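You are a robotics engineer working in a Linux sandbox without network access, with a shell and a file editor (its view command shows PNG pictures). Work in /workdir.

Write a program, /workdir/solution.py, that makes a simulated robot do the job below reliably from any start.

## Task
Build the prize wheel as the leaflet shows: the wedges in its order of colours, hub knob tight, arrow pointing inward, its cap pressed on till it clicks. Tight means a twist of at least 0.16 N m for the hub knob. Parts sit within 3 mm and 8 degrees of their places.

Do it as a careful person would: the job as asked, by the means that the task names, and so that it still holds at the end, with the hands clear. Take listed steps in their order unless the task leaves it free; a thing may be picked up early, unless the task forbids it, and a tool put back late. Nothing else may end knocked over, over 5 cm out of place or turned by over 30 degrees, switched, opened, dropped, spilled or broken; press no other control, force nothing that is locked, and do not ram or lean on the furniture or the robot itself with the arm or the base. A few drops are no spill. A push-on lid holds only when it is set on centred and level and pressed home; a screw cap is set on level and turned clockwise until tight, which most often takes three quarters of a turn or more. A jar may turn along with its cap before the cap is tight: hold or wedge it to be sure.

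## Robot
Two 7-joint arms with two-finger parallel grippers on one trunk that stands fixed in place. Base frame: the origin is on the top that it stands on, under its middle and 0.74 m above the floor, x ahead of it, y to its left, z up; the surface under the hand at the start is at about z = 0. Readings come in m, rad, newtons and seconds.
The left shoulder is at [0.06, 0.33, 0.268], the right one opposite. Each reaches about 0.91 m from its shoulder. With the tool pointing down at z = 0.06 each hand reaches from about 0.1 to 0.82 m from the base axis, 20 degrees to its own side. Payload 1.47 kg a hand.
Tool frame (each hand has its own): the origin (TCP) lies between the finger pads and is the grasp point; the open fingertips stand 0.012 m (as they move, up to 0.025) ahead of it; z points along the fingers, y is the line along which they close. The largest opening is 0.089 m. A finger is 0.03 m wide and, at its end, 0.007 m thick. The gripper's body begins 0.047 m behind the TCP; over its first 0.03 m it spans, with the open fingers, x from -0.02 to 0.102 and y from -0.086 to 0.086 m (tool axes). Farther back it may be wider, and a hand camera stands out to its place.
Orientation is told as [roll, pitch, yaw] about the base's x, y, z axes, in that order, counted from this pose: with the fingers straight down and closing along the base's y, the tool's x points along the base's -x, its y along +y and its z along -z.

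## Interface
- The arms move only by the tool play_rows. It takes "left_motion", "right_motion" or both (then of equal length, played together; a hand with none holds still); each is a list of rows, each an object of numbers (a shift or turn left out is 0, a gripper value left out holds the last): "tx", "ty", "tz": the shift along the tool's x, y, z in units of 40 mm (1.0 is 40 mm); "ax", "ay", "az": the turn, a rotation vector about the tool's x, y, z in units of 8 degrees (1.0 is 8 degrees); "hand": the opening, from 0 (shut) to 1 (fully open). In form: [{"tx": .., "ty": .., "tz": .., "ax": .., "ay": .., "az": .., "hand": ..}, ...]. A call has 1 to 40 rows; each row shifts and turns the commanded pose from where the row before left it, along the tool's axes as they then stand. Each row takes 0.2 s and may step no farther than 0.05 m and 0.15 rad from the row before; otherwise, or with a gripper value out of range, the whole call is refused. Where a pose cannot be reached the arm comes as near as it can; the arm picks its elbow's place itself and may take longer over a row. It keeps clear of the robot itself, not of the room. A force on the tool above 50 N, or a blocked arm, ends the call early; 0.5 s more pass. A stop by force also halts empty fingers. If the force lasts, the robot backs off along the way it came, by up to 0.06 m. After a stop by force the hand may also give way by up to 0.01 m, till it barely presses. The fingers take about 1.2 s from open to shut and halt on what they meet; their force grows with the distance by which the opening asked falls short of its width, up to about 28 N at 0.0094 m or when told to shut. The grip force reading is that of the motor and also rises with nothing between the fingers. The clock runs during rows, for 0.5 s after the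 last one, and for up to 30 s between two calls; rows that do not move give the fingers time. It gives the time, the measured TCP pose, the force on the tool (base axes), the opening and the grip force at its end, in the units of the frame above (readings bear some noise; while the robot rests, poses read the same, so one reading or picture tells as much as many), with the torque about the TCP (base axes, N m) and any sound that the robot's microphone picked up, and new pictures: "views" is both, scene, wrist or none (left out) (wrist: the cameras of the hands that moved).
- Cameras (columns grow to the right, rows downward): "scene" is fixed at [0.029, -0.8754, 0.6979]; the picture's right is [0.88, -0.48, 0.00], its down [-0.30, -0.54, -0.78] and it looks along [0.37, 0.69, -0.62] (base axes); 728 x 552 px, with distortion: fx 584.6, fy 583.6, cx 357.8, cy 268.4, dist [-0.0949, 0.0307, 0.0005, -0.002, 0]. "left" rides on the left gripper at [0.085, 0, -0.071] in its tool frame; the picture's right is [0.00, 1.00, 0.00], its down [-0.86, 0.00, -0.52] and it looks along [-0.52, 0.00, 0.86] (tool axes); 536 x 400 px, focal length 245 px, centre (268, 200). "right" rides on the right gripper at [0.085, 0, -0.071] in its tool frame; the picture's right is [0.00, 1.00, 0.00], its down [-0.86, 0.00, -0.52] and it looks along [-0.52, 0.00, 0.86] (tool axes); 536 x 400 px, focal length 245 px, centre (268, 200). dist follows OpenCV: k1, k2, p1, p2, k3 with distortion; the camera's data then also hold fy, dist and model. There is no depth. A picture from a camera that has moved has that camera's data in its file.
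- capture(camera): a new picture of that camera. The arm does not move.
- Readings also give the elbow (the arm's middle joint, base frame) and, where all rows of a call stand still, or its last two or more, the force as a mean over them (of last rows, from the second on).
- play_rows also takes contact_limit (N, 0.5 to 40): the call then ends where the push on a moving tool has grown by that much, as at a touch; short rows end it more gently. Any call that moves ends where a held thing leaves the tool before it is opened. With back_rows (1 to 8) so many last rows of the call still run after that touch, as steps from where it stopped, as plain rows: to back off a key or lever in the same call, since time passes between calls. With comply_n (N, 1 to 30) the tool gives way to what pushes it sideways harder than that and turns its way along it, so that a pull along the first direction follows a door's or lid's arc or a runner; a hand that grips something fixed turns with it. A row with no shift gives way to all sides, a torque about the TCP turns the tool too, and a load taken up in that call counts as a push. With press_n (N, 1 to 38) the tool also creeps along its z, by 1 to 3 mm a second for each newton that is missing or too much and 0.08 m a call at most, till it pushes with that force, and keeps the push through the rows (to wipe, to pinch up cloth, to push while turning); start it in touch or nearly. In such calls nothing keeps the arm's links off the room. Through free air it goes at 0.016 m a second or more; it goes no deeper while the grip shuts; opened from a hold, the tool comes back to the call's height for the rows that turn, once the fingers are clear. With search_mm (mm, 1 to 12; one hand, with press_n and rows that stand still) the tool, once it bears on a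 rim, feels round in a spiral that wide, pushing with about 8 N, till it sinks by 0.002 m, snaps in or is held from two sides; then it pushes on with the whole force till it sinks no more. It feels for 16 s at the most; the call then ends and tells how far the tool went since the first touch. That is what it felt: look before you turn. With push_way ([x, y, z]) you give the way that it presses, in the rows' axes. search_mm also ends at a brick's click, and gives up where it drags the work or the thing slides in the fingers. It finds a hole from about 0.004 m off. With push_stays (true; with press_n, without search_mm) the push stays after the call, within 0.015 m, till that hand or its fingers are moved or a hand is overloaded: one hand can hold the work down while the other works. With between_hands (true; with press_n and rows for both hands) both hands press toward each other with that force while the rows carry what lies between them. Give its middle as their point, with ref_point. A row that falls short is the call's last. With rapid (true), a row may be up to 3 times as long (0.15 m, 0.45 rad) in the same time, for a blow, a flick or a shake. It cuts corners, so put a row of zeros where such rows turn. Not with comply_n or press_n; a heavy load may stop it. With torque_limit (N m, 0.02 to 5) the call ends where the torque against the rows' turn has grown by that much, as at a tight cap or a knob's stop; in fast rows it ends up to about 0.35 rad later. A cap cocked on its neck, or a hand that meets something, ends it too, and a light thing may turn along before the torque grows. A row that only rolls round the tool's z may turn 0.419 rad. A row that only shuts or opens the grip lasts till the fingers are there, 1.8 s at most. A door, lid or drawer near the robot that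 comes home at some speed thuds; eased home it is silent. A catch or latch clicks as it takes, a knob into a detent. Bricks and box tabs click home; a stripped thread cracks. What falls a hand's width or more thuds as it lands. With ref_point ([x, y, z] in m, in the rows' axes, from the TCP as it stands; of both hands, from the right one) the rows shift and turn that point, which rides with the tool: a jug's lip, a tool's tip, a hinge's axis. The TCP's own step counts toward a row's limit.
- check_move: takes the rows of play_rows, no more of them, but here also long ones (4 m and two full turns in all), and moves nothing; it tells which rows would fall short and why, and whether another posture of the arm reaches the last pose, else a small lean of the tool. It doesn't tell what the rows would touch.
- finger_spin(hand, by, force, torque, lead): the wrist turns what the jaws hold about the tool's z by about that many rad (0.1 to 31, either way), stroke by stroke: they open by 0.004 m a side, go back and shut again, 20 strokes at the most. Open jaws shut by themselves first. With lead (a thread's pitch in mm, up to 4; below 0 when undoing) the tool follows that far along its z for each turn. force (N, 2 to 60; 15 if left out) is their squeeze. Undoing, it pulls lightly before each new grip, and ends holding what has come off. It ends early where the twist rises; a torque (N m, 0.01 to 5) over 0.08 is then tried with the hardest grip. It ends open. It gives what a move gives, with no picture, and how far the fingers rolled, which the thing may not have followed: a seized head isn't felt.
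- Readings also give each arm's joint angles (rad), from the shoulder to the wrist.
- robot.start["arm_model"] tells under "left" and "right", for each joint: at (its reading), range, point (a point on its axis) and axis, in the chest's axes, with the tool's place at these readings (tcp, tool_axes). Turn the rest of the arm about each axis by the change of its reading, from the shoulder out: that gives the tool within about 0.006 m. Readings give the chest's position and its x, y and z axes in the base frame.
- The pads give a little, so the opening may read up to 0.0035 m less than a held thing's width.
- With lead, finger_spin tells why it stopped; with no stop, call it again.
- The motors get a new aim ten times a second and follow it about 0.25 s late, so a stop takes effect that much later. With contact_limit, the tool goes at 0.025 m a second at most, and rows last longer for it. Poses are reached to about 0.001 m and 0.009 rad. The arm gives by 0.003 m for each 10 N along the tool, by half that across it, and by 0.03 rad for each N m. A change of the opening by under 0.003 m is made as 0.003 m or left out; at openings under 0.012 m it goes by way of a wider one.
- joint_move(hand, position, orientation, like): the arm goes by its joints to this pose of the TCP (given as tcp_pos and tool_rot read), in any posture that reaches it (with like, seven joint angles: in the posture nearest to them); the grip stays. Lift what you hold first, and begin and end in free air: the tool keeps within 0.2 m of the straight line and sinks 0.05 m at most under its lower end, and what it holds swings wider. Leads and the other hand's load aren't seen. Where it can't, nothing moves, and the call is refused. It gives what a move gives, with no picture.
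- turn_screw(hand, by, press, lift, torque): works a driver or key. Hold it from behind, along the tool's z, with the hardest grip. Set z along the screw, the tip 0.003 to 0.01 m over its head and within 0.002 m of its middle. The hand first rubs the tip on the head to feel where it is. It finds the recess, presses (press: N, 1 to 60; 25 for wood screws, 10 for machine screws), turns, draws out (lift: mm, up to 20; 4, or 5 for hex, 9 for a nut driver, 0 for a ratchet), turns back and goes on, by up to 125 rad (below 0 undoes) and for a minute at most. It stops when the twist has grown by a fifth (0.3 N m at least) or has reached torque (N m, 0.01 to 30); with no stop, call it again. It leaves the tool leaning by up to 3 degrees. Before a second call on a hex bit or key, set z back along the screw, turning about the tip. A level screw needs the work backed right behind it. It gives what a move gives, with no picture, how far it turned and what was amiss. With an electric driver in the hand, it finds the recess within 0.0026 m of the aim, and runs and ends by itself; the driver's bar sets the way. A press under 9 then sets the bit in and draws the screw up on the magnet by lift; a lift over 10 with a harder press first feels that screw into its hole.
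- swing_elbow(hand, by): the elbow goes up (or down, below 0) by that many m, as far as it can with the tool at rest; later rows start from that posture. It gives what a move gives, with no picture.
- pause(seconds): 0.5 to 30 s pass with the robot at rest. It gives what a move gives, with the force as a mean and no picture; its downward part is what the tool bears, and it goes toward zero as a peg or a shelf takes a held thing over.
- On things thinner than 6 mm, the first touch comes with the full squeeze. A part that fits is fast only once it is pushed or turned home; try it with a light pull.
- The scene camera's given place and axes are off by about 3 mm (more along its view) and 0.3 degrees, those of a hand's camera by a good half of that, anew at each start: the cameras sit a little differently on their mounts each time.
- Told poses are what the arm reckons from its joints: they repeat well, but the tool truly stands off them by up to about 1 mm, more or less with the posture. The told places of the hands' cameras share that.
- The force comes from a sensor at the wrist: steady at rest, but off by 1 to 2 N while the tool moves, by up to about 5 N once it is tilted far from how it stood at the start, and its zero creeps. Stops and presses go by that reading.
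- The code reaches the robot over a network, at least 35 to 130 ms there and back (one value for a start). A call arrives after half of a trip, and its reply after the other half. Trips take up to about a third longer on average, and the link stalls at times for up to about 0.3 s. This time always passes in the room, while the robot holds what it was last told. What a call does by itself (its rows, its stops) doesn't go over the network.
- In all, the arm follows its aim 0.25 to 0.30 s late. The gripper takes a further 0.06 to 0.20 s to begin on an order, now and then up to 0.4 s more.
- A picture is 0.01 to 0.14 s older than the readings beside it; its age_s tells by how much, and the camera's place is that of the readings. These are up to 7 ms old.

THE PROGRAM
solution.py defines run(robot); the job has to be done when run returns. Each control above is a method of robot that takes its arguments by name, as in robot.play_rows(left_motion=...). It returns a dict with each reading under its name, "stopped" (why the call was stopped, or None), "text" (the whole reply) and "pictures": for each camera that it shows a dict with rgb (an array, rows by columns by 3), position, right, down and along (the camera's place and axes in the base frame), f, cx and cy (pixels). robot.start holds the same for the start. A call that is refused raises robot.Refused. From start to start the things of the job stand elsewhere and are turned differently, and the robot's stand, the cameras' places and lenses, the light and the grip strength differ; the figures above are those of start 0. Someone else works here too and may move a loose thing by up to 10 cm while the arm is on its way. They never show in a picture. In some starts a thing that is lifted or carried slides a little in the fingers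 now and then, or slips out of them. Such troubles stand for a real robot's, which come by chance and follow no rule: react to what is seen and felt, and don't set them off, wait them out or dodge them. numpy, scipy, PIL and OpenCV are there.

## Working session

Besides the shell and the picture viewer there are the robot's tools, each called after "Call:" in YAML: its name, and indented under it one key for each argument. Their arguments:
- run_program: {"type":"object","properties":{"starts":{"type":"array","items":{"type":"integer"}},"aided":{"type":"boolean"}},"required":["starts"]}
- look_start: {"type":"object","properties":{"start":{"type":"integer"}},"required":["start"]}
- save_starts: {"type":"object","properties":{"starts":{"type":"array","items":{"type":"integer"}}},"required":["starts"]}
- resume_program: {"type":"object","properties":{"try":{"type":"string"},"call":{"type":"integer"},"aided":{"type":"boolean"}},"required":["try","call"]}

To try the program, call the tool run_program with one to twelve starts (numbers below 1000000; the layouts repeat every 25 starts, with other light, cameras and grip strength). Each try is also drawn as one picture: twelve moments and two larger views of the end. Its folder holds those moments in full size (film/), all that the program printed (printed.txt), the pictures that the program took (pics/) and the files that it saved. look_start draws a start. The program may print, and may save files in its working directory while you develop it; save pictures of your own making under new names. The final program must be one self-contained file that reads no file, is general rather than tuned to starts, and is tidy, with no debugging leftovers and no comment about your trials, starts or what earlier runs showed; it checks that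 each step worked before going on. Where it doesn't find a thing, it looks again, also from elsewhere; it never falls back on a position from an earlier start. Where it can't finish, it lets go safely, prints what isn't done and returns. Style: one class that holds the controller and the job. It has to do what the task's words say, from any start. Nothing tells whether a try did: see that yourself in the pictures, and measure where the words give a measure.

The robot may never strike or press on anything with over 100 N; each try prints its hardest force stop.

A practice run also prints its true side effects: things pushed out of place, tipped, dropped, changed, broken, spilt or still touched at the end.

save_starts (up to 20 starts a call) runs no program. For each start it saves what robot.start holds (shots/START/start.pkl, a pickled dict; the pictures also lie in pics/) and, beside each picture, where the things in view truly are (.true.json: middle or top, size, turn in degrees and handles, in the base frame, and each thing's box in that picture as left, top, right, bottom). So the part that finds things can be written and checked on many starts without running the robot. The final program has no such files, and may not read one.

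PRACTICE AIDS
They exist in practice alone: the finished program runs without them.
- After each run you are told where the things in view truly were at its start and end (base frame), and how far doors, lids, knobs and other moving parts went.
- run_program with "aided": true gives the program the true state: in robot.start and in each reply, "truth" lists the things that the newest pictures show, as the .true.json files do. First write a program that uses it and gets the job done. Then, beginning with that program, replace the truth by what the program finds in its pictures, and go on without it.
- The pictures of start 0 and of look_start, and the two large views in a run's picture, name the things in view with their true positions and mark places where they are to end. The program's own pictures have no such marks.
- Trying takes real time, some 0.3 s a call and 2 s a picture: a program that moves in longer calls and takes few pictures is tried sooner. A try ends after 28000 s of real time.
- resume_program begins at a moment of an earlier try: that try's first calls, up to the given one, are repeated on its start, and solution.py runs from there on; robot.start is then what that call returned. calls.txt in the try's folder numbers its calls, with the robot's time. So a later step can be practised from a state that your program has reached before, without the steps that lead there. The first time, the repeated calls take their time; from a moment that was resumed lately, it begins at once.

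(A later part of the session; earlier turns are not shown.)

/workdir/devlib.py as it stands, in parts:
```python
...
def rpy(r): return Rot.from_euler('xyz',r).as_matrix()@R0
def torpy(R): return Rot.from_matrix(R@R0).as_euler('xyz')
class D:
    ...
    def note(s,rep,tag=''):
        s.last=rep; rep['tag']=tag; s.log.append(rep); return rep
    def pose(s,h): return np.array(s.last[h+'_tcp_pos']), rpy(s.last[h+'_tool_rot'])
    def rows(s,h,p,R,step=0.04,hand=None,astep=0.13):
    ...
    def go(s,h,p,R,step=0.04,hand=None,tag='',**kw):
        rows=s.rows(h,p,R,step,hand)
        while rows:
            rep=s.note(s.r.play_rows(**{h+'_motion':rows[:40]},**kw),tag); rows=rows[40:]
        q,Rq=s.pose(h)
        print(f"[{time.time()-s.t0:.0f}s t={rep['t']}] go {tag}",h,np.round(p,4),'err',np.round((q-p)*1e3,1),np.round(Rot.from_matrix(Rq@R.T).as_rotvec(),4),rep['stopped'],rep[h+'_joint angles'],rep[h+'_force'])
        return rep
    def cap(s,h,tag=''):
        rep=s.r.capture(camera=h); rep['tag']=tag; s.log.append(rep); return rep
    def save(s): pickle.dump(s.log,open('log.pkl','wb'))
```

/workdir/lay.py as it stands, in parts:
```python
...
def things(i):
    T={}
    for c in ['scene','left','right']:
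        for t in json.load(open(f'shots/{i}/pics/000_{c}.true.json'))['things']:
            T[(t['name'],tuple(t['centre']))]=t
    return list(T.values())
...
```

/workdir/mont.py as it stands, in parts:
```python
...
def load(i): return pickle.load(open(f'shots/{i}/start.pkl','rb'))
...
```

View /workdir/tmp/a.png

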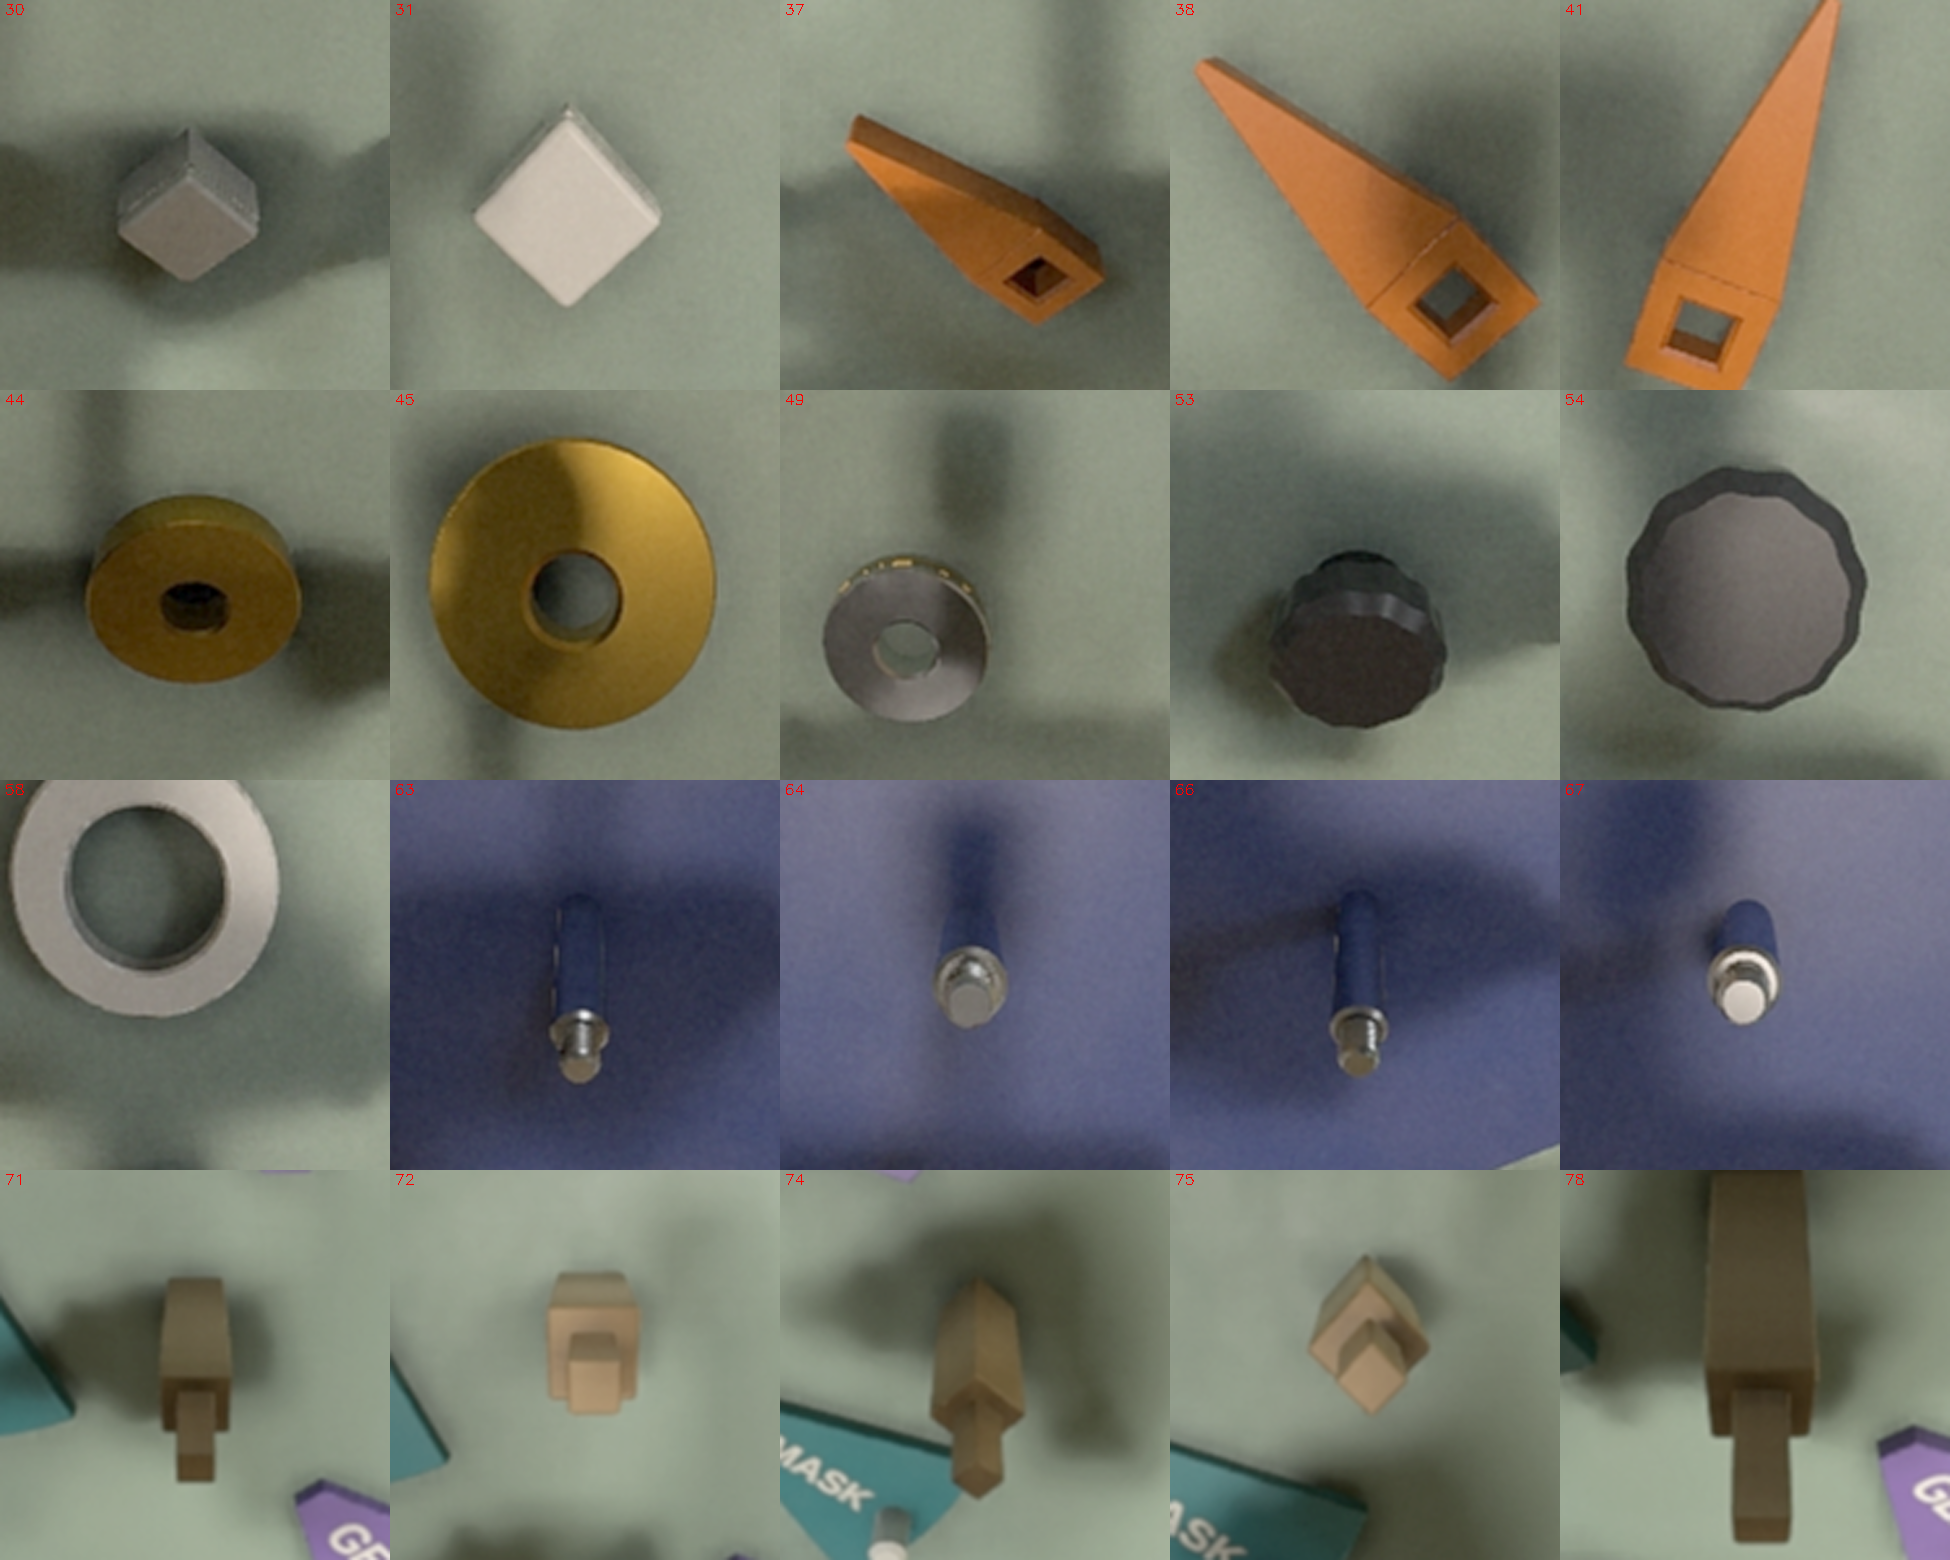

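```bash
cd /workdir && cat > kin0.py <<'E'
import numpy as np,pickle
from devlib import *
def skew(a): return np.array([[0,-a[2],a[1]],[a[2],0,-a[0]],[-a[1],a[0],0]])
def fk(m,q):
    R=np.eye(3);t=np.array([0,0,0.268]);P=[];A=[]
    for a,p,d in zip(np.array(m['axis']),np.array(m['point']),np.array(q)-m['at']):
        a=a/np.linalg.norm(a)
        P.append(R@p+t);A.append(R@a)
        K=skew(a);Q=np.eye(3)+np.sin(d)*K+(1-np.cos(d))*K@K
        t=t+R@(p-Q@p);R=R@Q
    return R@m['tcp']+t,R@np.array(m['tool_axes']).T,np.array(P),np.array(A)
if __name__=='__main__':
    L=pickle.load(open('runs/004_start19/log.pkl','rb'))
    M=L[0]['arm_model']
    for h in('left','right'):
        E=[]
        for r in L:
            p,R,P,A=fk(M[h],r[h+'_joint angles'])
            E.append(np.r_[(p-r[h+'_tcp_pos'])*1e3,Rot.from_matrix(R@rpy(r[h+'_tool_rot']).T).as_rotvec()*1e3,(P[3]-r[h+'_elbow'])*1e3])
        print(h,np.abs(E).max(0).round(1),np.std(E,0).round(1))
        p,R,P,A=fk(M[h],np.zeros(7)); print(p.round(4),R.round(3),P.round(4),A.round(3),sep='\n')
    for i in range(25):
        s=pickle.load(open(f'shots/{i}/start.pkl','rb'))
        print(i,s['left_joint angles'],s['right_joint angles'],s['left_tool_rot'][2],s['right_tool_rot'][2])
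    from lay import *
    for i in (1,14,23):
        for t in things(i): print(i,t['name'],t['centre'],t['yaw'],round(np.hypot(t['centre'][0]-.06,t['centre'][1]+.33),3),end=' | ')
E
python3 kin0.py
```

```text
left [0.6 0.7 0.6 1.6 3.2 2.6 0.8 0.8 0.7] [0.2 0.2 0.2 0.9 1.3 1.  0.3 0.3 0.3]
[-0.0408  0.3301  1.1503]
[[-1.  0.  0.]
 [-0. -1. -0.]
 [ 0. -0.  1.]]
[[ 0.06    0.33    0.268 ]
 [ 0.06    0.33    0.268 ]
 [ 0.0601  0.33    0.561 ]
 [ 0.1126  0.3301  0.561 ]
 [ 0.0351  0.33    0.9035]
 [ 0.0351  0.33    0.9035]
 [-0.0409  0.33    1.0005]]
[[ 0.  0. -1.]
 [ 0.  1.  0.]
 [-0. -0. -1.]
 [ 0.  1. -0.]
 [-0. -0. -1.]
 [-0.  1.  0.]
 [-0.  0. -1.]]
right [0.8 0.8 0.8 2.4 1.9 2.4 0.6 0.7 0.8] [0.3 0.3 0.3 1.  0.9 1.1 0.3 0.3 0.4]
[-0.041  -0.33    1.1503]
[[-1.  0. -0.]
 [-0. -1. -0.]
 [-0. -0.  1.]]
[[ 0.06   -0.33    0.268 ]
 [ 0.06   -0.33    0.268 ]
 [ 0.06   -0.33    0.5611]
 [ 0.1125 -0.33    0.5611]
 [ 0.0351 -0.33    0.9036]
 [ 0.0351 -0.33    0.9036]
 [-0.041  -0.33    1.0005]]
[[ 0.  0.  1.]
 [ 0.  1.  0.]
 [-0. -0.  1.]
 [-0.  1. -0.]
 [-0.  0.  1.]
 [-0.  1.  0.]
 [-0. -0.  1.]]
0 [0.681, -0.305, -0.264, 2.152, -0.082, 1.286, -2.69] [1.087, -0.435, -0.421, 2.152, -0.176, 1.393, -2.407] 0.0 -0.002
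1 [0.833, 0.141, 0.068, 1.574, -0.009, 1.428, -2.239] [-1.391, -0.269, -0.14, 2.101, -0.038, 1.307, 1.627] 0.0 0.0
2 [0.845, -0.276, -0.178, 1.95, -0.049, 1.463, -2.463] [1.094, -0.648, -0.442, 2.197, -0.26, 1.545, -2.4] 0.0 -0.002
3 [0.913, -0.604, -0.326, 2.238, -0.185, 1.484, -2.487] [1.456, -0.293, -0.887, 2.073, -0.237, 1.265, -2.48] -0.004 0.002
4 [-0.946, -0.248, 0.738, 2.135, 0.178, 1.197, 2.854] [0.461, -0.037, 0.096, 1.963, 0.003, 1.213, -2.585] 0.0 -0.002
5 [0.649, -0.421, -0.297, 2.271, -0.126, 1.278, -2.728] [0.885, -0.321, -0.225, 1.977, -0.072, 1.478, -2.466] 0.0 0.0
6 [-0.593, -0.276, -0.305, 2.14, -0.086, 1.271, 2.279] [0.819, -0.253, -0.148, 1.902, -0.037, 1.487, -2.464] 0.0 0.0
7 [1.065, -0.393, -0.393, 2.119, -0.15, 1.389, -2.416] [1.052, -0.391, -0.377, 2.053, -0.14, 1.456, -2.423] 0.0 -0.002
8 [-1.025, -0.374, 0.487, 2.161, 0.176, 1.318, 2.531] [0.745, 0.047, 0.093, 1.812, -0.005, 1.283, -2.302] -0.002 0.0
9 [-1.042, -0.264, 0.578, 1.951, 0.145, 1.414, 2.639] [0.56, 0.194, 0.169, 1.717, -0.035, 1.232, -2.403] 0.0 0.0
10 [0.899, -0.155, -0.393, 2.086, -0.065, 1.201, -2.608] [0.941, -0.426, -0.312, 2.197, -0.131, 1.358, -2.463] 0.0 0.003
11 [1.307, -0.646, -0.719, 2.066, -0.408, 1.588, -2.452] [0.653, -0.117, 0.079, 1.967, 0.01, 1.293, -2.416] 0.0 0.0
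12 [0.387, 0.283, 0.316, 1.578, -0.091, 1.293, -2.426] [-1.187, -0.375, 0.571, 2.075, 0.202, 1.391, 2.456] 0.0 0.0
13 [0.829, 0.154, 0.077, 1.485, -0.012, 1.503, -2.236] [-1.271, -0.264, 0.017, 2.121, 0.005, 1.285, 1.888] 0.0 -0.004
14 [0.86, -0.073, 0.103, 1.721, 0.007, 1.494, -2.178] [1.85, -0.859, -1.464, 1.92, -0.864, 1.422, -2.527] 0.0 0.0
15 [-0.501, -0.216, 0.099, 1.89, 0.021, 1.468, 2.737] [0.178, 0.271, 0.471, 1.445, -0.122, 1.454, -2.492] 0.0 0.0
16 [-1.026, -0.396, 0.815, 2.133, 0.295, 1.3, 2.808] [0.71, -0.22, -0.038, 1.909, -0.009, 1.452, -2.468] 0.0 -0.002
17 [1.438, -0.822, -0.775, 2.133, -0.541, 1.651, -2.339] [0.946, -0.171, -0.433, 2.049, -0.073, 1.25, -2.601] 0.002 0.0
18 [-0.883, -0.41, 0.236, 2.103, 0.093, 1.44, 2.464] [0.806, 0.112, 0.079, 1.656, -0.009, 1.372, -2.257] 0.0 0.0
19 [1.129, -0.695, -0.639, 2.192, -0.393, 1.541, -2.519] [1.049, -0.391, -0.374, 2.049, -0.141, 1.461, -2.423] 0.0 -0.003
20 [-0.628, -0.545, 0.356, 2.206, 0.183, 1.454, 2.8] [0.037, 0.232, 0.565, 1.684, -0.129, 1.264, -2.512] 0.0 0.0
21 [-0.939, -0.319, 0.368, 1.983, 0.113, 1.457, 2.539] [0.803, 0.11, 0.08, 1.672, -0.009, 1.36, -2.257] -0.002 0.0
22 [1.07, -0.443, -0.403, 2.112, -0.171, 1.443, -2.417] [1.304, -0.719, -0.803, 2.307, -0.503, 1.403, -2.41] 0.0 0.002
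23 [0.75, 0.349, 0.084, 1.452, -0.03, 1.34, -2.304] [-1.0, -0.548, 0.386, 2.114, 0.197, 1.543, 2.47] 0.0 0.0
24 [1.463, -0.607, -0.878, 2.175, -0.463, 1.403, -2.377] [1.108, -0.206, -0.595, 2.105, -0.124, 1.21, -2.574] -0.002 0.0
1 wheel base [0.284, -0.379, 0.042] 89.0 0.229 | 1 thrust bearing [0.092, -0.527, 0.006] 171.0 0.2 | 1 wheel disc [0.381, -0.692, 0.015] 3.0 0.484 | 1 teal wedge [0.29, -0.178, 0.013] -32.0 0.276 | 1 yellow wedge [0.152, 0.12, 0.013] -79.0 0.459 | 1 purple wedge [0.414, -0.088, 0.013] 9.0 0.429 | 1 red wedge [0.465, -0.34, 0.013] 179.0 0.405 | 1 teal wedge [0.473, 0.062, 0.013] -105.0 0.569 | 1 yellow wedge [0.152, -0.146, 0.013] 25.0 0.206 | 1 purple wedge [0.626, -0.076, 0.013] 165.0 0.62 | 1 red wedge [0.321, 0.081, 0.013] -16.0 0.487 | 1 keeper ring [0.066, -0.831, 0.006] -107.0 0.501 | 1 brass spacer [0.047, -0.675, 0.005] 169.0 0.345 | 1 pointer post [0.451, -0.172, 0.037] -115.0 0.422 | 1 pointer arrow [0.385, -0.89, 0.005] 101.0 0.647 | 1 hub knob [0.676, -0.713, 0.014] 118.0 0.725 | 14 wheel base [0.522, -0.228, 0.042] -46.0 0.473 | 14 thrust bearing [0.468, -0.478, 0.006] 57.0 0.434 | 14 wheel disc [0.744, -0.402, 0.015] -32.0 0.688 | 14 teal wedge [0.311, -0.157, 0.013] -6.0 0.305 | 14 yellow wedge [0.084, -0.136, 0.013] 172.0 0.195 | 14 purple wedge [0.404, -0.052, 0.013] -50.0 0.442 | 14 red wedge [0.21, -0.104, 0.013] 42.0 0.271 | 14 teal wedge [0.45, 0.189, 0.013] -31.0 0.649 | 14 yellow wedge [0.423, -0.407, 0.013] 36.0 0.371 | 14 purple wedge [0.205, -0.302, 0.013] 7.0 0.148 | 14 red wedge [0.297, 0.073, 0.013] 162.0 0.468 | 14 keeper ring [0.492, -0.561, 0.006] -36.0 0.49 | 14 brass spacer [0.875, -0.596, 0.005] 83.0 0.857 | 14 pointer post [0.481, -0.024, 0.037] -2.0 0.52 | 14 pointer arrow [0.662, -0.73, 0.005] 77.0 0.723 | 14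 hub knob [0.57, -0.467, 0.014] -140.0 0.528 | 23 wheel base [0.442, -0.311, 0.042] -89.0 0.382 | 23 thrust bearing [0.206, -0.278, 0.006] 123.0 0.155 | 23 wheel disc [0.385, -0.599, 0.015] -74.0 0.422 | 23 teal wedge [0.393, -0.117, 0.013] -6.0 0.395 | 23 purple wedge [0.614, 0.001, 0.013] 166.0 0.645 | 23 red wedge [0.25, 0.036, 0.013] 95.0 0.412 | 23 teal wedge [0.589, 0.141, 0.013] 77.0 0.708 | 23 yellow wedge [0.256, -0.1, 0.013] 154.0 0.302 | 23 purple wedge [0.491, 0.001, 0.013] 148.0 0.543 | 23 red wedge [0.337, 0.149, 0.013] 71.0 0.553 | 23 keeper ring [0.192, -0.604, 0.006] -164.0 0.304 | 23 brass spacer [0.278, -0.332, 0.005] 17.0 0.218 | 23 pointer post [0.53, -0.141, 0.037] -57.0 0.507 | 23 pointer arrow [0.631, -0.653, 0.005] 52.0 0.656 | 23 hub knob [0.117, -0.661, 0.014] -161.0 0.336 | 23 pointer cap [0.354, -0.816, 0.008] -172.0 0.568 | 
```

```bash
cd /workdir && cat >> devlib.py <<'E'

def rot(axis,a):
    return Rot.from_rotvec(np.multiply.outer(a,np.array(axis,float))).as_matrix()
class Kin:
    def __init__(s,m,chest):
        R=np.eye(3);t=np.array(chest);P=[];A=[]
        for a,p,d in zip(np.array(m['axis']),np.array(m['point']),-np.array(m['at'])):
            P.append(R@p+t);A.append(R@a);Q=rot(a/np.linalg.norm(a),d);t=t+R@(p-Q@p);R=R@Q
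        T=R@m['tcp']+t
        s.S=P[1];s.up=(P[3]-P[1])*[1,0,1];s.fore=(P[4]-P[3])*[1,0,1];s.hand=(T-P[4])*[1,0,1]
        s.sign=np.round(np.sum(A,1));s.lim=np.array(m['range'])
    def fk(s,q):
        q=np.atleast_2d(q)*s.sign;Z,Y=[0,0,1],[0,1,0]
        F3=rot(Z,q[:,0])@rot(Y,q[:,1])@rot(Z,q[:,2]);F4=F3@rot(Y,q[:,3]);F6=F4@rot(Z,q[:,4])@rot(Y,q[:,5])
        E=s.S+F3@s.up;W=E+F4@s.fore
        return W+F6@s.hand,F6@rot(Z,q[:,6]+np.pi),E,W
    def ik(s,p,R,n=180):
        a=np.linspace(0,2*np.pi,n,endpoint=False)
        a=np.tile(a,2);br=np.repeat([1,-1],n)
        z=R[:,2];x6=np.outer(np.cos(a),R[:,0])+np.outer(np.sin(a),R[:,1]);y6=np.cross(z,x6)
        q7=np.pi-a
        v=p-s.hand[2]*z-s.hand[0]*x6-s.S
        with np.errstate(invalid='ignore'):
            c=((v*v).sum(1)-s.up@s.up-s.fore@s.fore)/(2*np.linalg.norm(s.up)*np.linalg.norm(s.fore))
            q4=np.arccos(c)+np.arctan2(s.up[0],s.up[2])-np.arctan2(s.fore[0],s.fore[2])
            vx=s.up[0]*np.cos(q4)-s.up[2]*np.sin(q4)+s.fore[0];vz=s.up[0]*np.sin(q4)+s.up[2]*np.cos(q4)+s.fore[2]
            A=(v*x6).sum(1);B=v@z
            q6=np.arctan2(-A,B)+br*np.arccos(vz/np.hypot(A,B))
        z5=-np.sin(q6)[:,None]*x6+np.cos(q6)[:,None]*z;x5=np.cross(y6,z5)
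        x4=(v-vz[:,None]*z5)/vx[:,None];y4=np.cross(z5,x4)
        q5=np.arctan2((x5*y4).sum(1),(x5*x4).sum(1))
        z3=-np.sin(q4)[:,None]*x4+np.cos(q4)[:,None]*z5;x3=np.cross(y4,z3)
        q1=np.arctan2(z3[:,1],z3[:,0]);q2=np.arccos(np.clip(z3[:,2],-1,1));q3=np.arctan2(y4[:,2],-x3[:,2])
        Q=np.vstack([np.c_[q1,q2,q3,q4,q5,q6,q7],np.c_[q1+np.pi,-q2,q3+np.pi,q4,q5,q6,q7]])*s.sign
        mid=s.lim.mean(1);Q=(Q-mid+np.pi)%(2*np.pi)-np.pi+mid
        return Q[((Q>s.lim[:,0])&(Q<s.lim[:,1])).all(1)]
    def margin(s,Q): return np.minimum(Q-s.lim[:,0],s.lim[:,1]-Q)
E
cat > t.py <<'E'
from devlib import *
np.set_printoptions(precision=3,suppress=True,linewidth=200)
L=pickle.load(open('runs/004_start19/log.pkl','rb'))
for h in('left','right'):
    K=Kin(L[0]['arm_model'][h],[0,0,.268]); print(K.S,K.up,K.fore,K.hand,K.sign)
    r=L[70];p,R,_,_=K.fk(r[h+'_joint angles']);print(p,r[h+'_tcp_pos'],R[0]-rpy(r[h+'_tool_rot']))
    Q=K.ik(p[0],R[0]);pp,RR,_,_=K.fk(Q);print(len(Q),np.abs(pp-p).max(),np.abs(RR-R).max(),np.abs(Q-r[h+'_joint angles']).max(1).min())
for z in(0.025,0.13):
  for r in (.09,.11,.125,.14,.16,.18,.2,.22,.25,.3,.5,.68,.7,.71,.72,.73):
    Q=K.ik(K.S*[1,1,0]+[r,0,z],rpy([0,0,np.pi]))
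    if len(Q)==0: print(z,r,'none');continue
    m=K.margin(Q)[:,:6].min(1);_,_,E,W=K.fk(Q)
    out=[]
    for sel in ((Q[:,5]>0)&(E[:,2]>.25),(Q[:,5]<0)&(E[:,2]>.25)):
        if sel.any():
            i=np.argmax(np.where(sel,np.minimum(m,.3)+E[:,2]*.1,-9));out+=[Q[i],round(m[i],2),E[i,2].round(2)]
        else: out+=['-']
    print(z,r,*out)
E
python3 t.py
```

```text
[0.06  0.33  0.268] [0.053 0.    0.293] [-0.077 -0.     0.342] [-0.076  0.     0.247] [-1.  1. -1.  1. -1.  1. -1.]
[[0.382 0.292 0.133]] [0.3818, 0.2913, 0.1333] [[ 0.    -0.001 -0.002]
 [-0.001  0.    -0.   ]
 [ 0.002 -0.     0.   ]]
248 5.273559366969494e-16 1.6347600356736436e-15 0.0028920155630991484
[ 0.06  -0.33   0.268] [0.053 0.    0.293] [-0.077 -0.     0.343] [-0.076 -0.     0.247] [1. 1. 1. 1. 1. 1. 1.]
[[ 0.302 -0.33   0.2  ]] [0.3021, -0.3296, 0.2005] [[ 0.    -0.    -0.001]
 [-0.     0.     0.001]
 [ 0.001  0.001  0.   ]]
287 6.938893903907228e-16 1.7399276464047375e-15 0.017751242546640178
0.025 0.09 - [ 2.735  0.29  -2.886  3.058 -2.941 -0.371  2.793] 0.1 0.56
0.025 0.11 - [ 2.557  0.231 -2.72   2.996 -2.878 -0.369  2.723] 0.16 0.56
0.025 0.125 - [ 2.391  0.196 -2.555  2.949 -2.841 -0.372  2.688] 0.21 0.56
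0.025 0.14 - [ 2.133  0.18  -2.31   2.904 -2.779 -0.381  2.618] 0.25 0.56
0.025 0.16 - [ 1.798  0.166 -1.973  2.841 -2.735 -0.395  2.583] 0.32 0.56
0.025 0.18 [ 0.757 -1.224 -1.395  3.152 -1.399  1.222  0.768] 0.01 0.38 [ 1.464  0.154 -1.62   2.771 -2.744 -0.407  2.618] 0.31 0.56
0.025 0.2 [-2.231  1.249  1.691  3.072 -1.428  1.258  0.838] 0.09 0.37 [ 1.16   0.172 -1.308  2.703 -2.729 -0.426  2.618] 0.33 0.55
0.025 0.22 [-2.119  1.189  1.673  3.001 -1.414  1.207  0.873] 0.16 0.38 [ 0.909  0.194 -1.043  2.631 -2.744 -0.443  2.653] 0.31 0.55
0.025 0.25 [-1.97   1.166  1.631  2.896 -1.409  1.194  0.908] 0.26 0.39 [ 0.708  0.254 -0.838  2.525 -2.725 -0.48   2.653] 0.33 0.54
0.025 0.3 [ 0.    -0.078  0.     2.855  0.     0.364  0.   ] 0.3 0.56 [ 0.515  0.361 -0.639  2.338 -2.725 -0.548  2.688] 0.33 0.53
0.025 0.5 [0.    0.426 0.    2.125 0.    0.59  0.   ] 1.03 0.51 [ 0.23   0.898 -0.416  1.377 -2.743 -0.95   2.862] 0.31 0.41
0.025 0.68 [0.    0.979 0.    1.151 0.    1.011 0.   ] 1.08 0.39 -
0.025 0.7 [0.    1.085 0.    0.958 0.    1.099 0.   ] 0.97 0.36 -
0.025 0.71 [0.    1.154 0.    0.832 0.    1.156 0.   ] 0.88 0.34 -
0.025 0.72 [0.    1.253 0.    0.648 0.    1.24  0.   ] 0.7 0.31 -
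0.025 0.73 none
0.13 0.09 - [ 2.442  0.813 -2.8    2.964 -2.845 -0.982  2.513] 0.2 0.51
0.13 0.11 - [ 2.398  0.725 -2.728  2.909 -2.805 -0.941  2.513] 0.25 0.52
0.13 0.125 - [ 2.319  0.68  -2.648  2.87  -2.76  -0.927  2.478] 0.29 0.52
0.13 0.14 [ 2.431  1.74  -2.417  3.123  0.727  1.754 -0.698] 0.04 0.26 [-2.269  0.628  2.583  2.827  2.735 -0.908 -2.478] 0.32 0.53
0.13 0.16 [-2.238  1.746  2.277  3.057 -0.877  1.801  0.838] 0.1 0.25 [ 2.267  0.535 -2.533  2.761 -2.751 -0.873  2.548] 0.3 0.54
0.13 0.18 [-2.113  1.733  2.195  2.996 -0.971  1.816  0.908] 0.16 0.25 [ 2.209  0.465 -2.449  2.696 -2.752 -0.853  2.583] 0.3 0.55
0.13 0.2 [ 1.119 -1.704 -1.004  2.938 -1.036  1.81   0.942] 0.22 0.26 [ 2.087  0.42  -2.32   2.633 -2.732 -0.847  2.583] 0.32 0.55
0.13 0.22 [-1.927  1.705  2.089  2.877 -1.099  1.831  0.977] 0.28 0.25 [ 1.979  0.366 -2.194  2.564 -2.74  -0.839  2.618] 0.31 0.55
0.13 0.25 [-2.236  1.035  2.217  2.855 -0.82   1.22   0.663] 0.3 0.44 [ 1.741  0.314 -1.939  2.46  -2.744 -0.839  2.653] 0.31 0.55
0.13 0.3 [ 0.    -0.444  0.     2.77   0.     0.815  0.   ] 0.39 0.56 [ 1.248  0.306 -1.437  2.278 -2.737 -0.863  2.688] 0.32 0.55
0.13 0.5 [0.    0.217 0.    2.068 0.    0.856 0.   ] 1.09 0.54 [ 0.3    0.777 -0.549  1.307 -2.733 -1.168  2.862] 0.32 0.45
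0.13 0.68 [0.    0.855 0.    1.065 0.    1.223 0.   ] 1.12 0.42 -
0.13 0.7 [0.    0.982 0.    0.84  0.    1.319 0.   ] 0.89 0.39 -
0.13 0.71 [0.    1.079 0.    0.666 0.    1.396 0.   ] 0.72 0.36 -
0.13 0.72 none
0.13 0.73 none
```

```bash
cd /workdir && cat > ex3.py <<'E'
def run(robot):
    d=D(robot); np.set_printoptions(precision=3,suppress=True,linewidth=200)
    K={h:Kin(robot.start['arm_model'][h],[0,0,.268]) for h in('left','right')}
    def jm(h,p,R,flip=False,tag='',pref=None):
        k=K[h];Q=k.ik(np.array(p),R);_,_,E,W=k.fk(Q);m=k.margin(Q).min(1)
        q0=np.array(d.last[h+'_joint angles'])
        c=-10*np.minimum(m,.3)-2*E[:,2]+0.1*np.abs(Q-q0).sum(1)+100*((Q[:,5]<0)!=flip)
        q=Q[np.argmin(c)];t0=d.last['t']
        try: r=d.note(robot.joint_move(hand=h,position=list(map(float,p)),orientation=list(map(float,torpy(R))),like=list(map(float,q))),tag)
        except robot.Refused as e: print('REFUSED',tag,q0,q,e);return
        print(f"[{time.time()-d.t0:.0f}s] jm",tag,'dt',round(r['t']-t0,1),'from',q0,'want',q,'got',np.array(r[h+'_joint angles']),'err',(d.pose(h)[0]-p)*1e3,r['stopped'],r['text'].split('\n')[-1][:100])
    try:
        h='right'
        jm(h,[0.45,-0.45,0.2],rpy([0,0,-2.5]),tag='mid')
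        # fingertip touch
        for w in (1,0.65,0.45,0.15,0):
            d.go(h,[0.5,-0.45,0.035],rpy([0,0,-2.5]),hand=w)
            d.note(robot.play_rows(right_motion=[dict(hand=w)]))
            r=d.note(robot.play_rows(right_motion=[dict(tz=0.05)]*14,contact_limit=4,views='wrist'),'touch')
            print(w,r['right_gripper_width'],r['right_tcp_pos'],r['right_force'],r['stopped'],r['t'])
        print(r['text'])
        d.go(h,[0.5,-0.45,0.2],rpy([0,0,-2.5]),hand=0.7)
        jm(h,[0.178,-0.388,0.13],rpy([0,0,-0.45+0.6]),True,tag='bearing flip')
        jm(h,[0.178,-0.388,0.13],rpy([0,0,-0.45+1.57]),True,tag='bearing flip')
        d.cap('scene')
        R=d.pose(h)[1]
        print(robot.check_move(right_motion=d.rows(h,[0.178,-0.388,0.03],R))['text'])
        d.go(h,[0.178,-0.388,0.05],R,views='both')
        d.go(h,[0.178,-0.388,0.13],R)
        jm(h,[0.178,-0.388,0.13],rpy([0,0,-0.45+2.6]),True,tag='bearing flip')
        jm(h,[0.149,-0.242,0.13],rpy([0,0,0.78+2.6]),True,tag='ring flip')
        R=d.pose(h)[1]
        d.go(h,[0.149,-0.242,0.05],R,views='both')
        d.go(h,[0.149,-0.242,0.15],R)
        jm(h,[0.385,0.033,0.15],rpy([0,0,0.78+2.6]),True,tag='axle flip')
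        d.cap('scene')
        jm(h,[0.385,0.033,0.15],rpy([0,0,0.78+2.6]),False,tag='axle unflip')
        jm(h,[0.3,-0.33,0.3],rpy([0,0,3]),False,tag='home')
        jm(h,[0.3,-0.33,0.3],rpy([0,0,0.2]),False,tag='yaw')
        jm(h,[0.3,-0.33,0.3],rpy([0,0,-0.2]),False,tag='yaw')
        jm(h,[0.06,-0.6,0.3],rpy([0,0,1.57]),False,tag='park')
        h='left'
        jm(h,[0.385,0.033,0.15],rpy([0,0,2]),False,tag='axle')
        jm(h,[0.149,-0.242,0.13],rpy([0,0,0]),False,tag='ring')
        d.go(h,[0.149,-0.242,0.05],d.pose(h)[1],views='both')
    finally:
        d.save()
E
cat devlib.py ex3.py > solution.py
```

```text
(no output)
```

Call:
run_program:
  starts: [19]

```text
start 19: the program ran to its end; ended at 58 s after 37 calls; force stops 0; side effects: none; picture: runs/005_start19/film.png
truly, at the start (base frame, m): wheel base middle [0.385, 0.033, 0.042], turned -90.0 degrees; thrust bearing middle [0.178, -0.388, 0.006], turned -39.0 degrees; wheel disc middle [0.394, -0.25, 0.015], turned -80.0 degrees; teal wedge middle [0.387, 0.215, 0.013], turned 2.0 degrees; yellow wedge middle [0.341, 0.436, 0.013], turned -85.0 degrees; purple wedge middle [0.485, 0.356, 0.013], turned 41.0 degrees; teal wedge middle [0.517, 0.486, 0.013], turned -54.0 degrees; purple wedge middle [0.302, 0.313, 0.013], turned 180.0 degrees; keeper ring middle [0.149, -0.242, 0.006], turned 153.0 degrees; brass spacer middle [0.28, -0.442, 0.005], turned 62.0 degrees; pointer post middle [0.382, 0.291, 0.037], turned -90.0 degrees; pointer arrow middle [0.573, -0.332, 0.005], turned -22.0 degrees; hub knob middle [0.192, -0.156, 0.014], turned 13.0 degrees; pointer cap middle [0.417, -0.443, 0.008], turned 134.0 degrees; leaflet middle [0.633, 0.03, 0.133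], turned -90.0 degrees
truly, at the end (base frame, m): wheel base middle [0.385, 0.033, 0.042], turned -90.0 degrees; thrust bearing middle [0.178, -0.388, 0.006], turned -39.0 degrees; wheel disc middle [0.394, -0.25, 0.015], turned -80.0 degrees; teal wedge middle [0.387, 0.215, 0.013], turned 2.0 degrees; purple wedge middle [0.485, 0.356, 0.013], turned 41.0 degrees; red wedge middle [0.177, 0.316, 0.013], turned -86.0 degrees; teal wedge middle [0.517, 0.486, 0.013], turned -54.0 degrees; yellow wedge middle [0.158, 0.113, 0.013], turned -120.0 degrees; keeper ring middle [0.149, -0.242, 0.006], turned 153.0 degrees; brass spacer middle [0.28, -0.442, 0.005], turned 62.0 degrees; pointer arrow middle [0.573, -0.332, 0.005], turned -22.0 degrees; hub knob middle [0.192, -0.156, 0.014], turned 13.0 degrees; pointer cap middle [0.417, -0.443, 0.008], turned 134.0 degrees; canister lid middle [0.141, -0.66, 0.008], turned 180.0 degrees; wipes roll middle [0.266, -0.675, 0.047], turned 180.0 degrees; drip grid middle [0.136, -0.755, 0.012], turned -94.0 degrees
, -0.785, 3.128, -0.789, 1.88, -0.311] [0.4, 0.2, 0.1]
[55s t=33.0] go  right [ 0.149 -0.242  0.15 ] err [  31.6 -147.2  -23.8] [0.002 0.006 0.002] None [0.34, -1.868, -0.785, 3.128, -0.789, 1.88, -0.311] [0.3, 0.1, -0.1]
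[62s] jm axle flip dt 4.9 from [ 0.34  -1.868 -0.785  3.128 -0.789  1.88  -0.311] want [ 0.485  0.721  0.62   1.368  2.715 -1.186 -2.234] got [ 0.435  0.745  0.716  1.377  2.642 -1.203 -2.185] err [-0.6  0.1 -0.2] None chest axes: [[1.0, 0.0, 0.0], [0.0, 1.0, 0.0], [0.0, 0.0, 1.0]]
[69s] jm axle unflip dt 4.1 from [ 0.435  0.745  0.716  1.377  2.642 -1.203 -2.185] want [ 0.438  0.162  0.416  2.096 -0.083  0.899  0.663] got [ 0.487  0.157  0.365  2.098 -0.065  0.897  0.648] err [-0.1  0.   0.1] None chest axes: [[1.0, 0.0, 0.0], [0.0, 1.0, 0.0], [0.0, 0.0, 1.0]]
[73s] jm home dt 2.1 from [ 0.487  0.157  0.365  2.098 -0.065  0.897  0.648] want [ 0.169 -0.852 -0.111  2.509 -0.084  1.482  0.244] got [ 0.155 -0.852 -0.106  2.508 -0.077  1.482  0.237] err [-0.4 -0.3 -0.4] None chest axes: [[1.0, -0.0001, 0.0], [0.0001, 1.0, 0.0], [0.0, 0.0, 1.0]]
[78s] jm yaw dt 3.5 from [ 0.155 -0.852 -0.106  2.508 -0.077  1.482  0.237] want [-0.357 -0.876  0.232  2.505  0.178  1.5    2.723] got [-0.384 -0.885  0.246  2.508  0.194  1.501  2.702] err [-0.1 -0.1 -0.6] None chest axes: [[1.0, 0.0, 0.0], [0.0, 1.0, 0.0], [0.0, 0.0, 1.0]]
[81s] jm yaw dt 1.5 from [-0.384 -0.885  0.246  2.508  0.194  1.501  2.702] want [-0.951 -1.078  0.551  2.473  0.482  1.665  2.723] got [-0.974 -1.089  0.56   2.471  0.492  1.676  2.71 ] err [-0.3  0.3 -0.1] None chest axes: [[1.0, 0.0, 0.0], [0.0, 1.0, 0.0], [0.0, 0.0, 1.0]]
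[87s] jm park dt 3.6 from [-0.974 -1.089  0.56   2.471  0.492  1.676  2.71 ] want [-1.254 -0.754 -0.223  2.448 -0.154  1.436  0.175] got [-1.232 -0.754 -0.239  2.447 -0.164  1.438  0.19 ] err [ 0.1 -0.4 -0.4] None chest axes: [[1.0, 0.0, 0.0], [0.0, 1.0, 0.0], [0.0, 0.0, 1.0]]
[91s] jm axle dt 3.2 from [ 1.127 -0.693 -0.639  2.192 -0.391  1.541 -2.52 ] want [ 2.065  0.018 -1.327  2.275  0.023  0.863 -0.419] got [ 1.855  0.007 -1.117  2.278  0.009  0.86  -0.408] err [-0.3  0.1 -0.2] None chest axes: [[1.0, 0.0, 0.0], [0.0, 1.0, 0.0], [0.0, 0.0, 1.0]]
REFUSED ring [ 1.855  0.007 -1.117  2.278  0.009  0.86  -0.408] [ 1.789  0.5   -0.443  1.709  0.248  0.988 -1.885] it found no way there; nothing moved
[97s t=58.4] go  left [ 0.149 -0.242  0.05 ] err [45.5 53.4 19.1] [ 0.002  0.001 -0.   ] None [2.011, 0.572, -0.764, 1.937, 0.525, 0.843, -0.176] [0.0, 0.2, -0.1]
```

```bash
cd /workdir; cut -c1-330 $(ls -d runs/* | tail -1)/printed.txt | head -60
```

```text
[4s] jm mid dt 2.7 from [ 1.049 -0.391 -0.374  2.049 -0.141  1.461 -2.423] want [ 0.284 -0.204 -0.558  2.309 -0.127  1.009 -0.838] got [ 0.295 -0.202 -0.571  2.306 -0.124  1.016 -0.841] err [-0.4 -0.1  0. ] None chest axes: [[1.0, 0.0, 0.0], [0.0, 1.0, 0.0], [0.0, 0.0, 1.0]]
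[6s t=4.4] go  right [ 0.5   -0.45   0.035] err [ 0.6 -1.1 -0.7] [-0.006  0.     0.001] None [0.237, 0.339, -0.492, 2.288, 0.284, 0.569, -1.114] [0.2, -0.4, 0.2]
1 0.0888 [0.5012, -0.4505, 0.0119] [-0.4, 0.3, 0.6] stopped in row 14 (right hand): the force on the tool changed by as much as was asked; the commanded pose now lies on the row's line, as far along as the tool got 8.5
[14s t=9.9] go  right [ 0.5   -0.45   0.035] err [-0.3 -0.6  0.4] [-0.007 -0.003  0.002] None [0.232, 0.332, -0.485, 2.295, 0.278, 0.564, -1.11] [0.3, 0.0, -0.1]
0.65 0.058 [0.5002, -0.4503, 0.0213] [0.0, 0.0, 1.2] stopped in row 10 (right hand): the force on the tool changed by as much as was asked; the commanded pose now lies on the row's line, as far along as the tool got 13.1
[20s t=14.5] go  right [ 0.5   -0.45   0.035] err [-0.2  0.  -0.9] [-0.004  0.001 -0.006] None [0.229, 0.333, -0.482, 2.293, 0.276, 0.567, -1.1] [0.4, 0.4, 0.0]
0.45 0.04 [0.4996, -0.4502, 0.0239] [0.0, -0.3, 0.8] stopped in row 8 (right hand): the force on the tool changed by as much as was asked; the commanded pose now lies on the row's line, as far along as the tool got 17.5
[26s t=18.3] go  right [ 0.5   -0.45   0.035] err [-0.4  0.2 -0.6] [-0.004  0.001  0.003] None [0.223, 0.333, -0.475, 2.293, 0.274, 0.567, -1.107] [0.3, 0.0, -0.1]
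0.15 0.0129 [0.5001, -0.4497, 0.0249] [0.2, 0.1, 0.7] stopped in row 7 (right hand): the force on the tool changed by as much as was asked; the commanded pose now lies on the row's line, as far along as the tool got 21.1
[32s t=22.5] go  right [ 0.5   -0.45   0.035] err [-0.2 -0.2 -0.5] [ 0.004 -0.002  0.002] None [0.209, 0.332, -0.466, 2.293, 0.283, 0.567, -1.117] [0.3, 0.1, -0.2]
0 0.0 [0.5001, -0.4498, 0.0242] [0.4, 0.1, 0.8] stopped in row 8 (right hand): the force on the tool changed by as much as was asked; the commanded pose now lies on the row's line, as far along as the tool got 25.4
t: 25.4
left_tcp_pos: [0.3809, 0.2625, 0.3344]
left_tool_rot: [0.002, 0.002, 0.0]
left_force: [-0.2, -0.1, 0.0]
left_torque: [0.02, -0.04, 0.0]
left_gripper_width: 0.0888
left_grasp_force: 0.0
left_joint angles: [1.129, -0.693, -0.639, 2.192, -0.391, 1.541, -2.52]
left_elbow: [0.0219, 0.483, 0.5199]
right_tcp_pos: [0.5001, -0.4498, 0.0242]
right_tool_rot: [-0.002, 0.004, -2.498]
right_force: [0.4, 0.1, 0.8]
right_torque: [-0.01, 0.1, 0.0]
right_gripper_width: 0.0
right_grasp_force: 22.8
right_joint angles: [0.197, 0.36, -0.447, 2.292, 0.305, 0.545, -1.133]
right_elbow: [0.2091, -0.3229, 0.5259]
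right joints allow a turn about the tool's z of: [4.712, -2.793]
chest position: [0.0001, 0.0, 0.268]
chest axes: [[1.0, 0.0, 0.0], [0.0, 1.0, 0.0], [0.0, 0.0, 1.0]]
stopped in row 8 (right hand): the force on the tool changed by as much as was asked; the commanded pose now lies on the row's line, as far along as the tool got
[40s t=27.1] go  right [ 0.5  -0.45  0.2 ] err [-0.3 -0.3  0.6] [-0.001  0.002 -0.001] None [0.264, -0.017, -0.527, 2.14, -0.012, 1.018, -0.899] [0.5, 0.0, -0.1]
REFUSED bearing flip [ 0.264 -0.017 -0.527  2.14  -0.012  1.018 -0.899] [ 0.401 -0.663 -0.529  2.853  2.741 -0.922  0.07 ] it found no way there; nothing moved
REFUSED bearing flip [ 0.264 -0.017 -0.527  2.14  -0.012  1.018 -0.899] [ 0.393 -0.659 -0.525  2.852  2.746 -0.92  -0.908] it found no way there; nothing moved
right hand would fall short: row 9, 10 (row 9: joint 4 at its end (1 is at the shoulder); short by 0.011 m and 0.0 rad; no clear posture reaches the last pose from here; it does with the tool turned by [0.035, 0.262, 0.0] rad about the base axes)
[49s t=30.2] go  right [ 0.178 -0.388  0.05 ] err [38.4 -6.1 17. ] [ 0.001 -0.002  0.   ] None [0.337, -1.585, -1.194, 3.164, -1.194, 1.576, -0.284] [-0.2, 0.3, -0.2]
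[50s t=31.2] go  right [ 0.178 -0.388  0.13 ] err [ 2.8 -1.4 -3.6] [-0.    -0.005 -0.002] None [0.337, -1.874, -0.782, 3.129, -0.789, 1.881, -0.312] [0.5, -0.1, 0.0]
REFUSED bearing flip [ 0.337 -1.874 -0.782  3.129 -0.789  1.881 -0.312] [ 0.412 -0.667 -0.535  2.854  2.735 -0.925 -1.92 ] it found no way there; nothing moved
REFUSED ring flip [ 0.337 -1.874 -0.782  3.129 -0.789  1.881 -0.312] [ 1.622 -0.686 -0.504  2.871  2.75  -0.931 -1.92 ] it found no way there; nothing moved
[54s t=32.1] go  right [ 0.149 -0.242  0.05 ] err [  31.6 -147.2   76.2] [0.002 0.006 0.002] None [0.34, -1.868, -0.785, 3.128, -0.789, 1.88, -0.311] [0.4, 0.2, 0.1]
[55s t=33.0] go  right [ 0.149 -0.242  0.15 ] err [  31.6 -147.2  -23.8] [0.002 0.006 0.002] None [0.34, -1.868, -0.785, 3.128, -0.789, 1.88, -0.311] [0.3, 0.1, -0.1]
[62s] jm axle flip dt 4.9 from [ 0.34  -1.868 -0.785  3.128 -0.789  1.88  -0.311] want [ 0.485  0.721  0.62   1.368  2.715 -1.186 -2.234] got [ 0.435  0.745  0.716  1.377  2.642 -1.203 -2.185] err [-0.6  0.1 -0.2] None chest axes: [[1.0, 0.0, 0.0], [0.0, 1.0, 0.0], [0.0, 0.0, 1.0]]
[69s] jm axle unflip dt 4.1 from [ 0.435  0.745  0.716  1.377  2.642 -1.203 -2.185] want [ 0.438  0.162  0.416  2.096 -0.083  0.899  0.663] got [ 0.487  0.157  0.365  2.098 -0.065  0.897  0.648] err [-0.1  0.   0.1] None chest axes: [[1.0, 0.0, 0.0], [0.0, 1.0, 0.0], [0.0, 0.0, 1.0]]
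[73s] jm home dt 2.1 from [ 0.487  0.157  0.365  2.098 -0.065  0.897  0.648] want [ 0.169 -0.852 -0.111  2.509 -0.084  1.482  0.244] got [ 0.155 -0.852 -0.106  2.508 -0.077  1.482  0.237] err [-0.4 -0.3 -0.4] None chest axes: [[1.0, -0.0001, 0.0], [0.0001, 1.0, 0.0], [0.0, 0.0, 1.0]]
[78s] jm yaw dt 3.5 from [ 0.155 -0.852 -0.106  2.508 -0.077  1.482  0.237] want [-0.357 -0.876  0.232  2.505  0.178  1.5    2.723] got [-0.384 -0.885  0.246  2.508  0.194  1.501  2.702] err [-0.1 -0.1 -0.6] None chest axes: [[1.0, 0.0, 0.0], [0.0, 1.0, 0.0], [0.0, 0.0, 1.0]]
[81s] jm yaw dt 1.5 from [-0.384 -0.885  0.246  2.508  0.194  1.501  2.702] want [-0.951 -1.078  0.551  2.473  0.482  1.665  2.723] got [-0.974 -1.089  0.56   2.471  0.492  1.676  2.71 ] err [-0.3  0.3 -0.1] None chest axes: [[1.0, 0.0, 0.0], [0.0, 1.0, 0.0], [0.0, 0.0, 1.0]]
[87s] jm park dt 3.6 from [-0.974 -1.089  0.56   2.471  0.492  1.676  2.71 ] want [-1.254 -0.754 -0.223  2.448 -0.154  1.436  0.175] got [-1.232 -0.754 -0.239  2.447 -0.164  1.438  0.19 ] err [ 0.1 -0.4 -0.4] None chest axes: [[1.0, 0.0, 0.0], [0.0, 1.0, 0.0], [0.0, 0.0, 1.0]]
[91s] jm axle dt 3.2 from [ 1.127 -0.693 -0.639  2.192 -0.391  1.541 -2.52 ] want [ 2.065  0.018 -1.327  2.275  0.023  0.863 -0.419] got [ 1.855  0.007 -1.117  2.278  0.009  0.86  -0.408] err [-0.3  0.1 -0.2] None chest axes: [[1.0, 0.0, 0.0], [0.0, 1.0, 0.0], [0.0, 0.0, 1.0]]
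REFUSED ring [ 1.855  0.007 -1.117  2.278  0.009  0.86  -0.408] [ 1.789  0.5   -0.443  1.709  0.248  0.988 -1.885] it found no way there; nothing moved
[97s t=58.4] go  left [ 0.149 -0.242  0.05 ] err [45.5 53.4 19.1] [ 0.002  0.001 -0.   ] None [2.011, 0.572, -0.764, 1.937, 0.525, 0.843, -0.176] [0.0, 0.2, -0.1]
```

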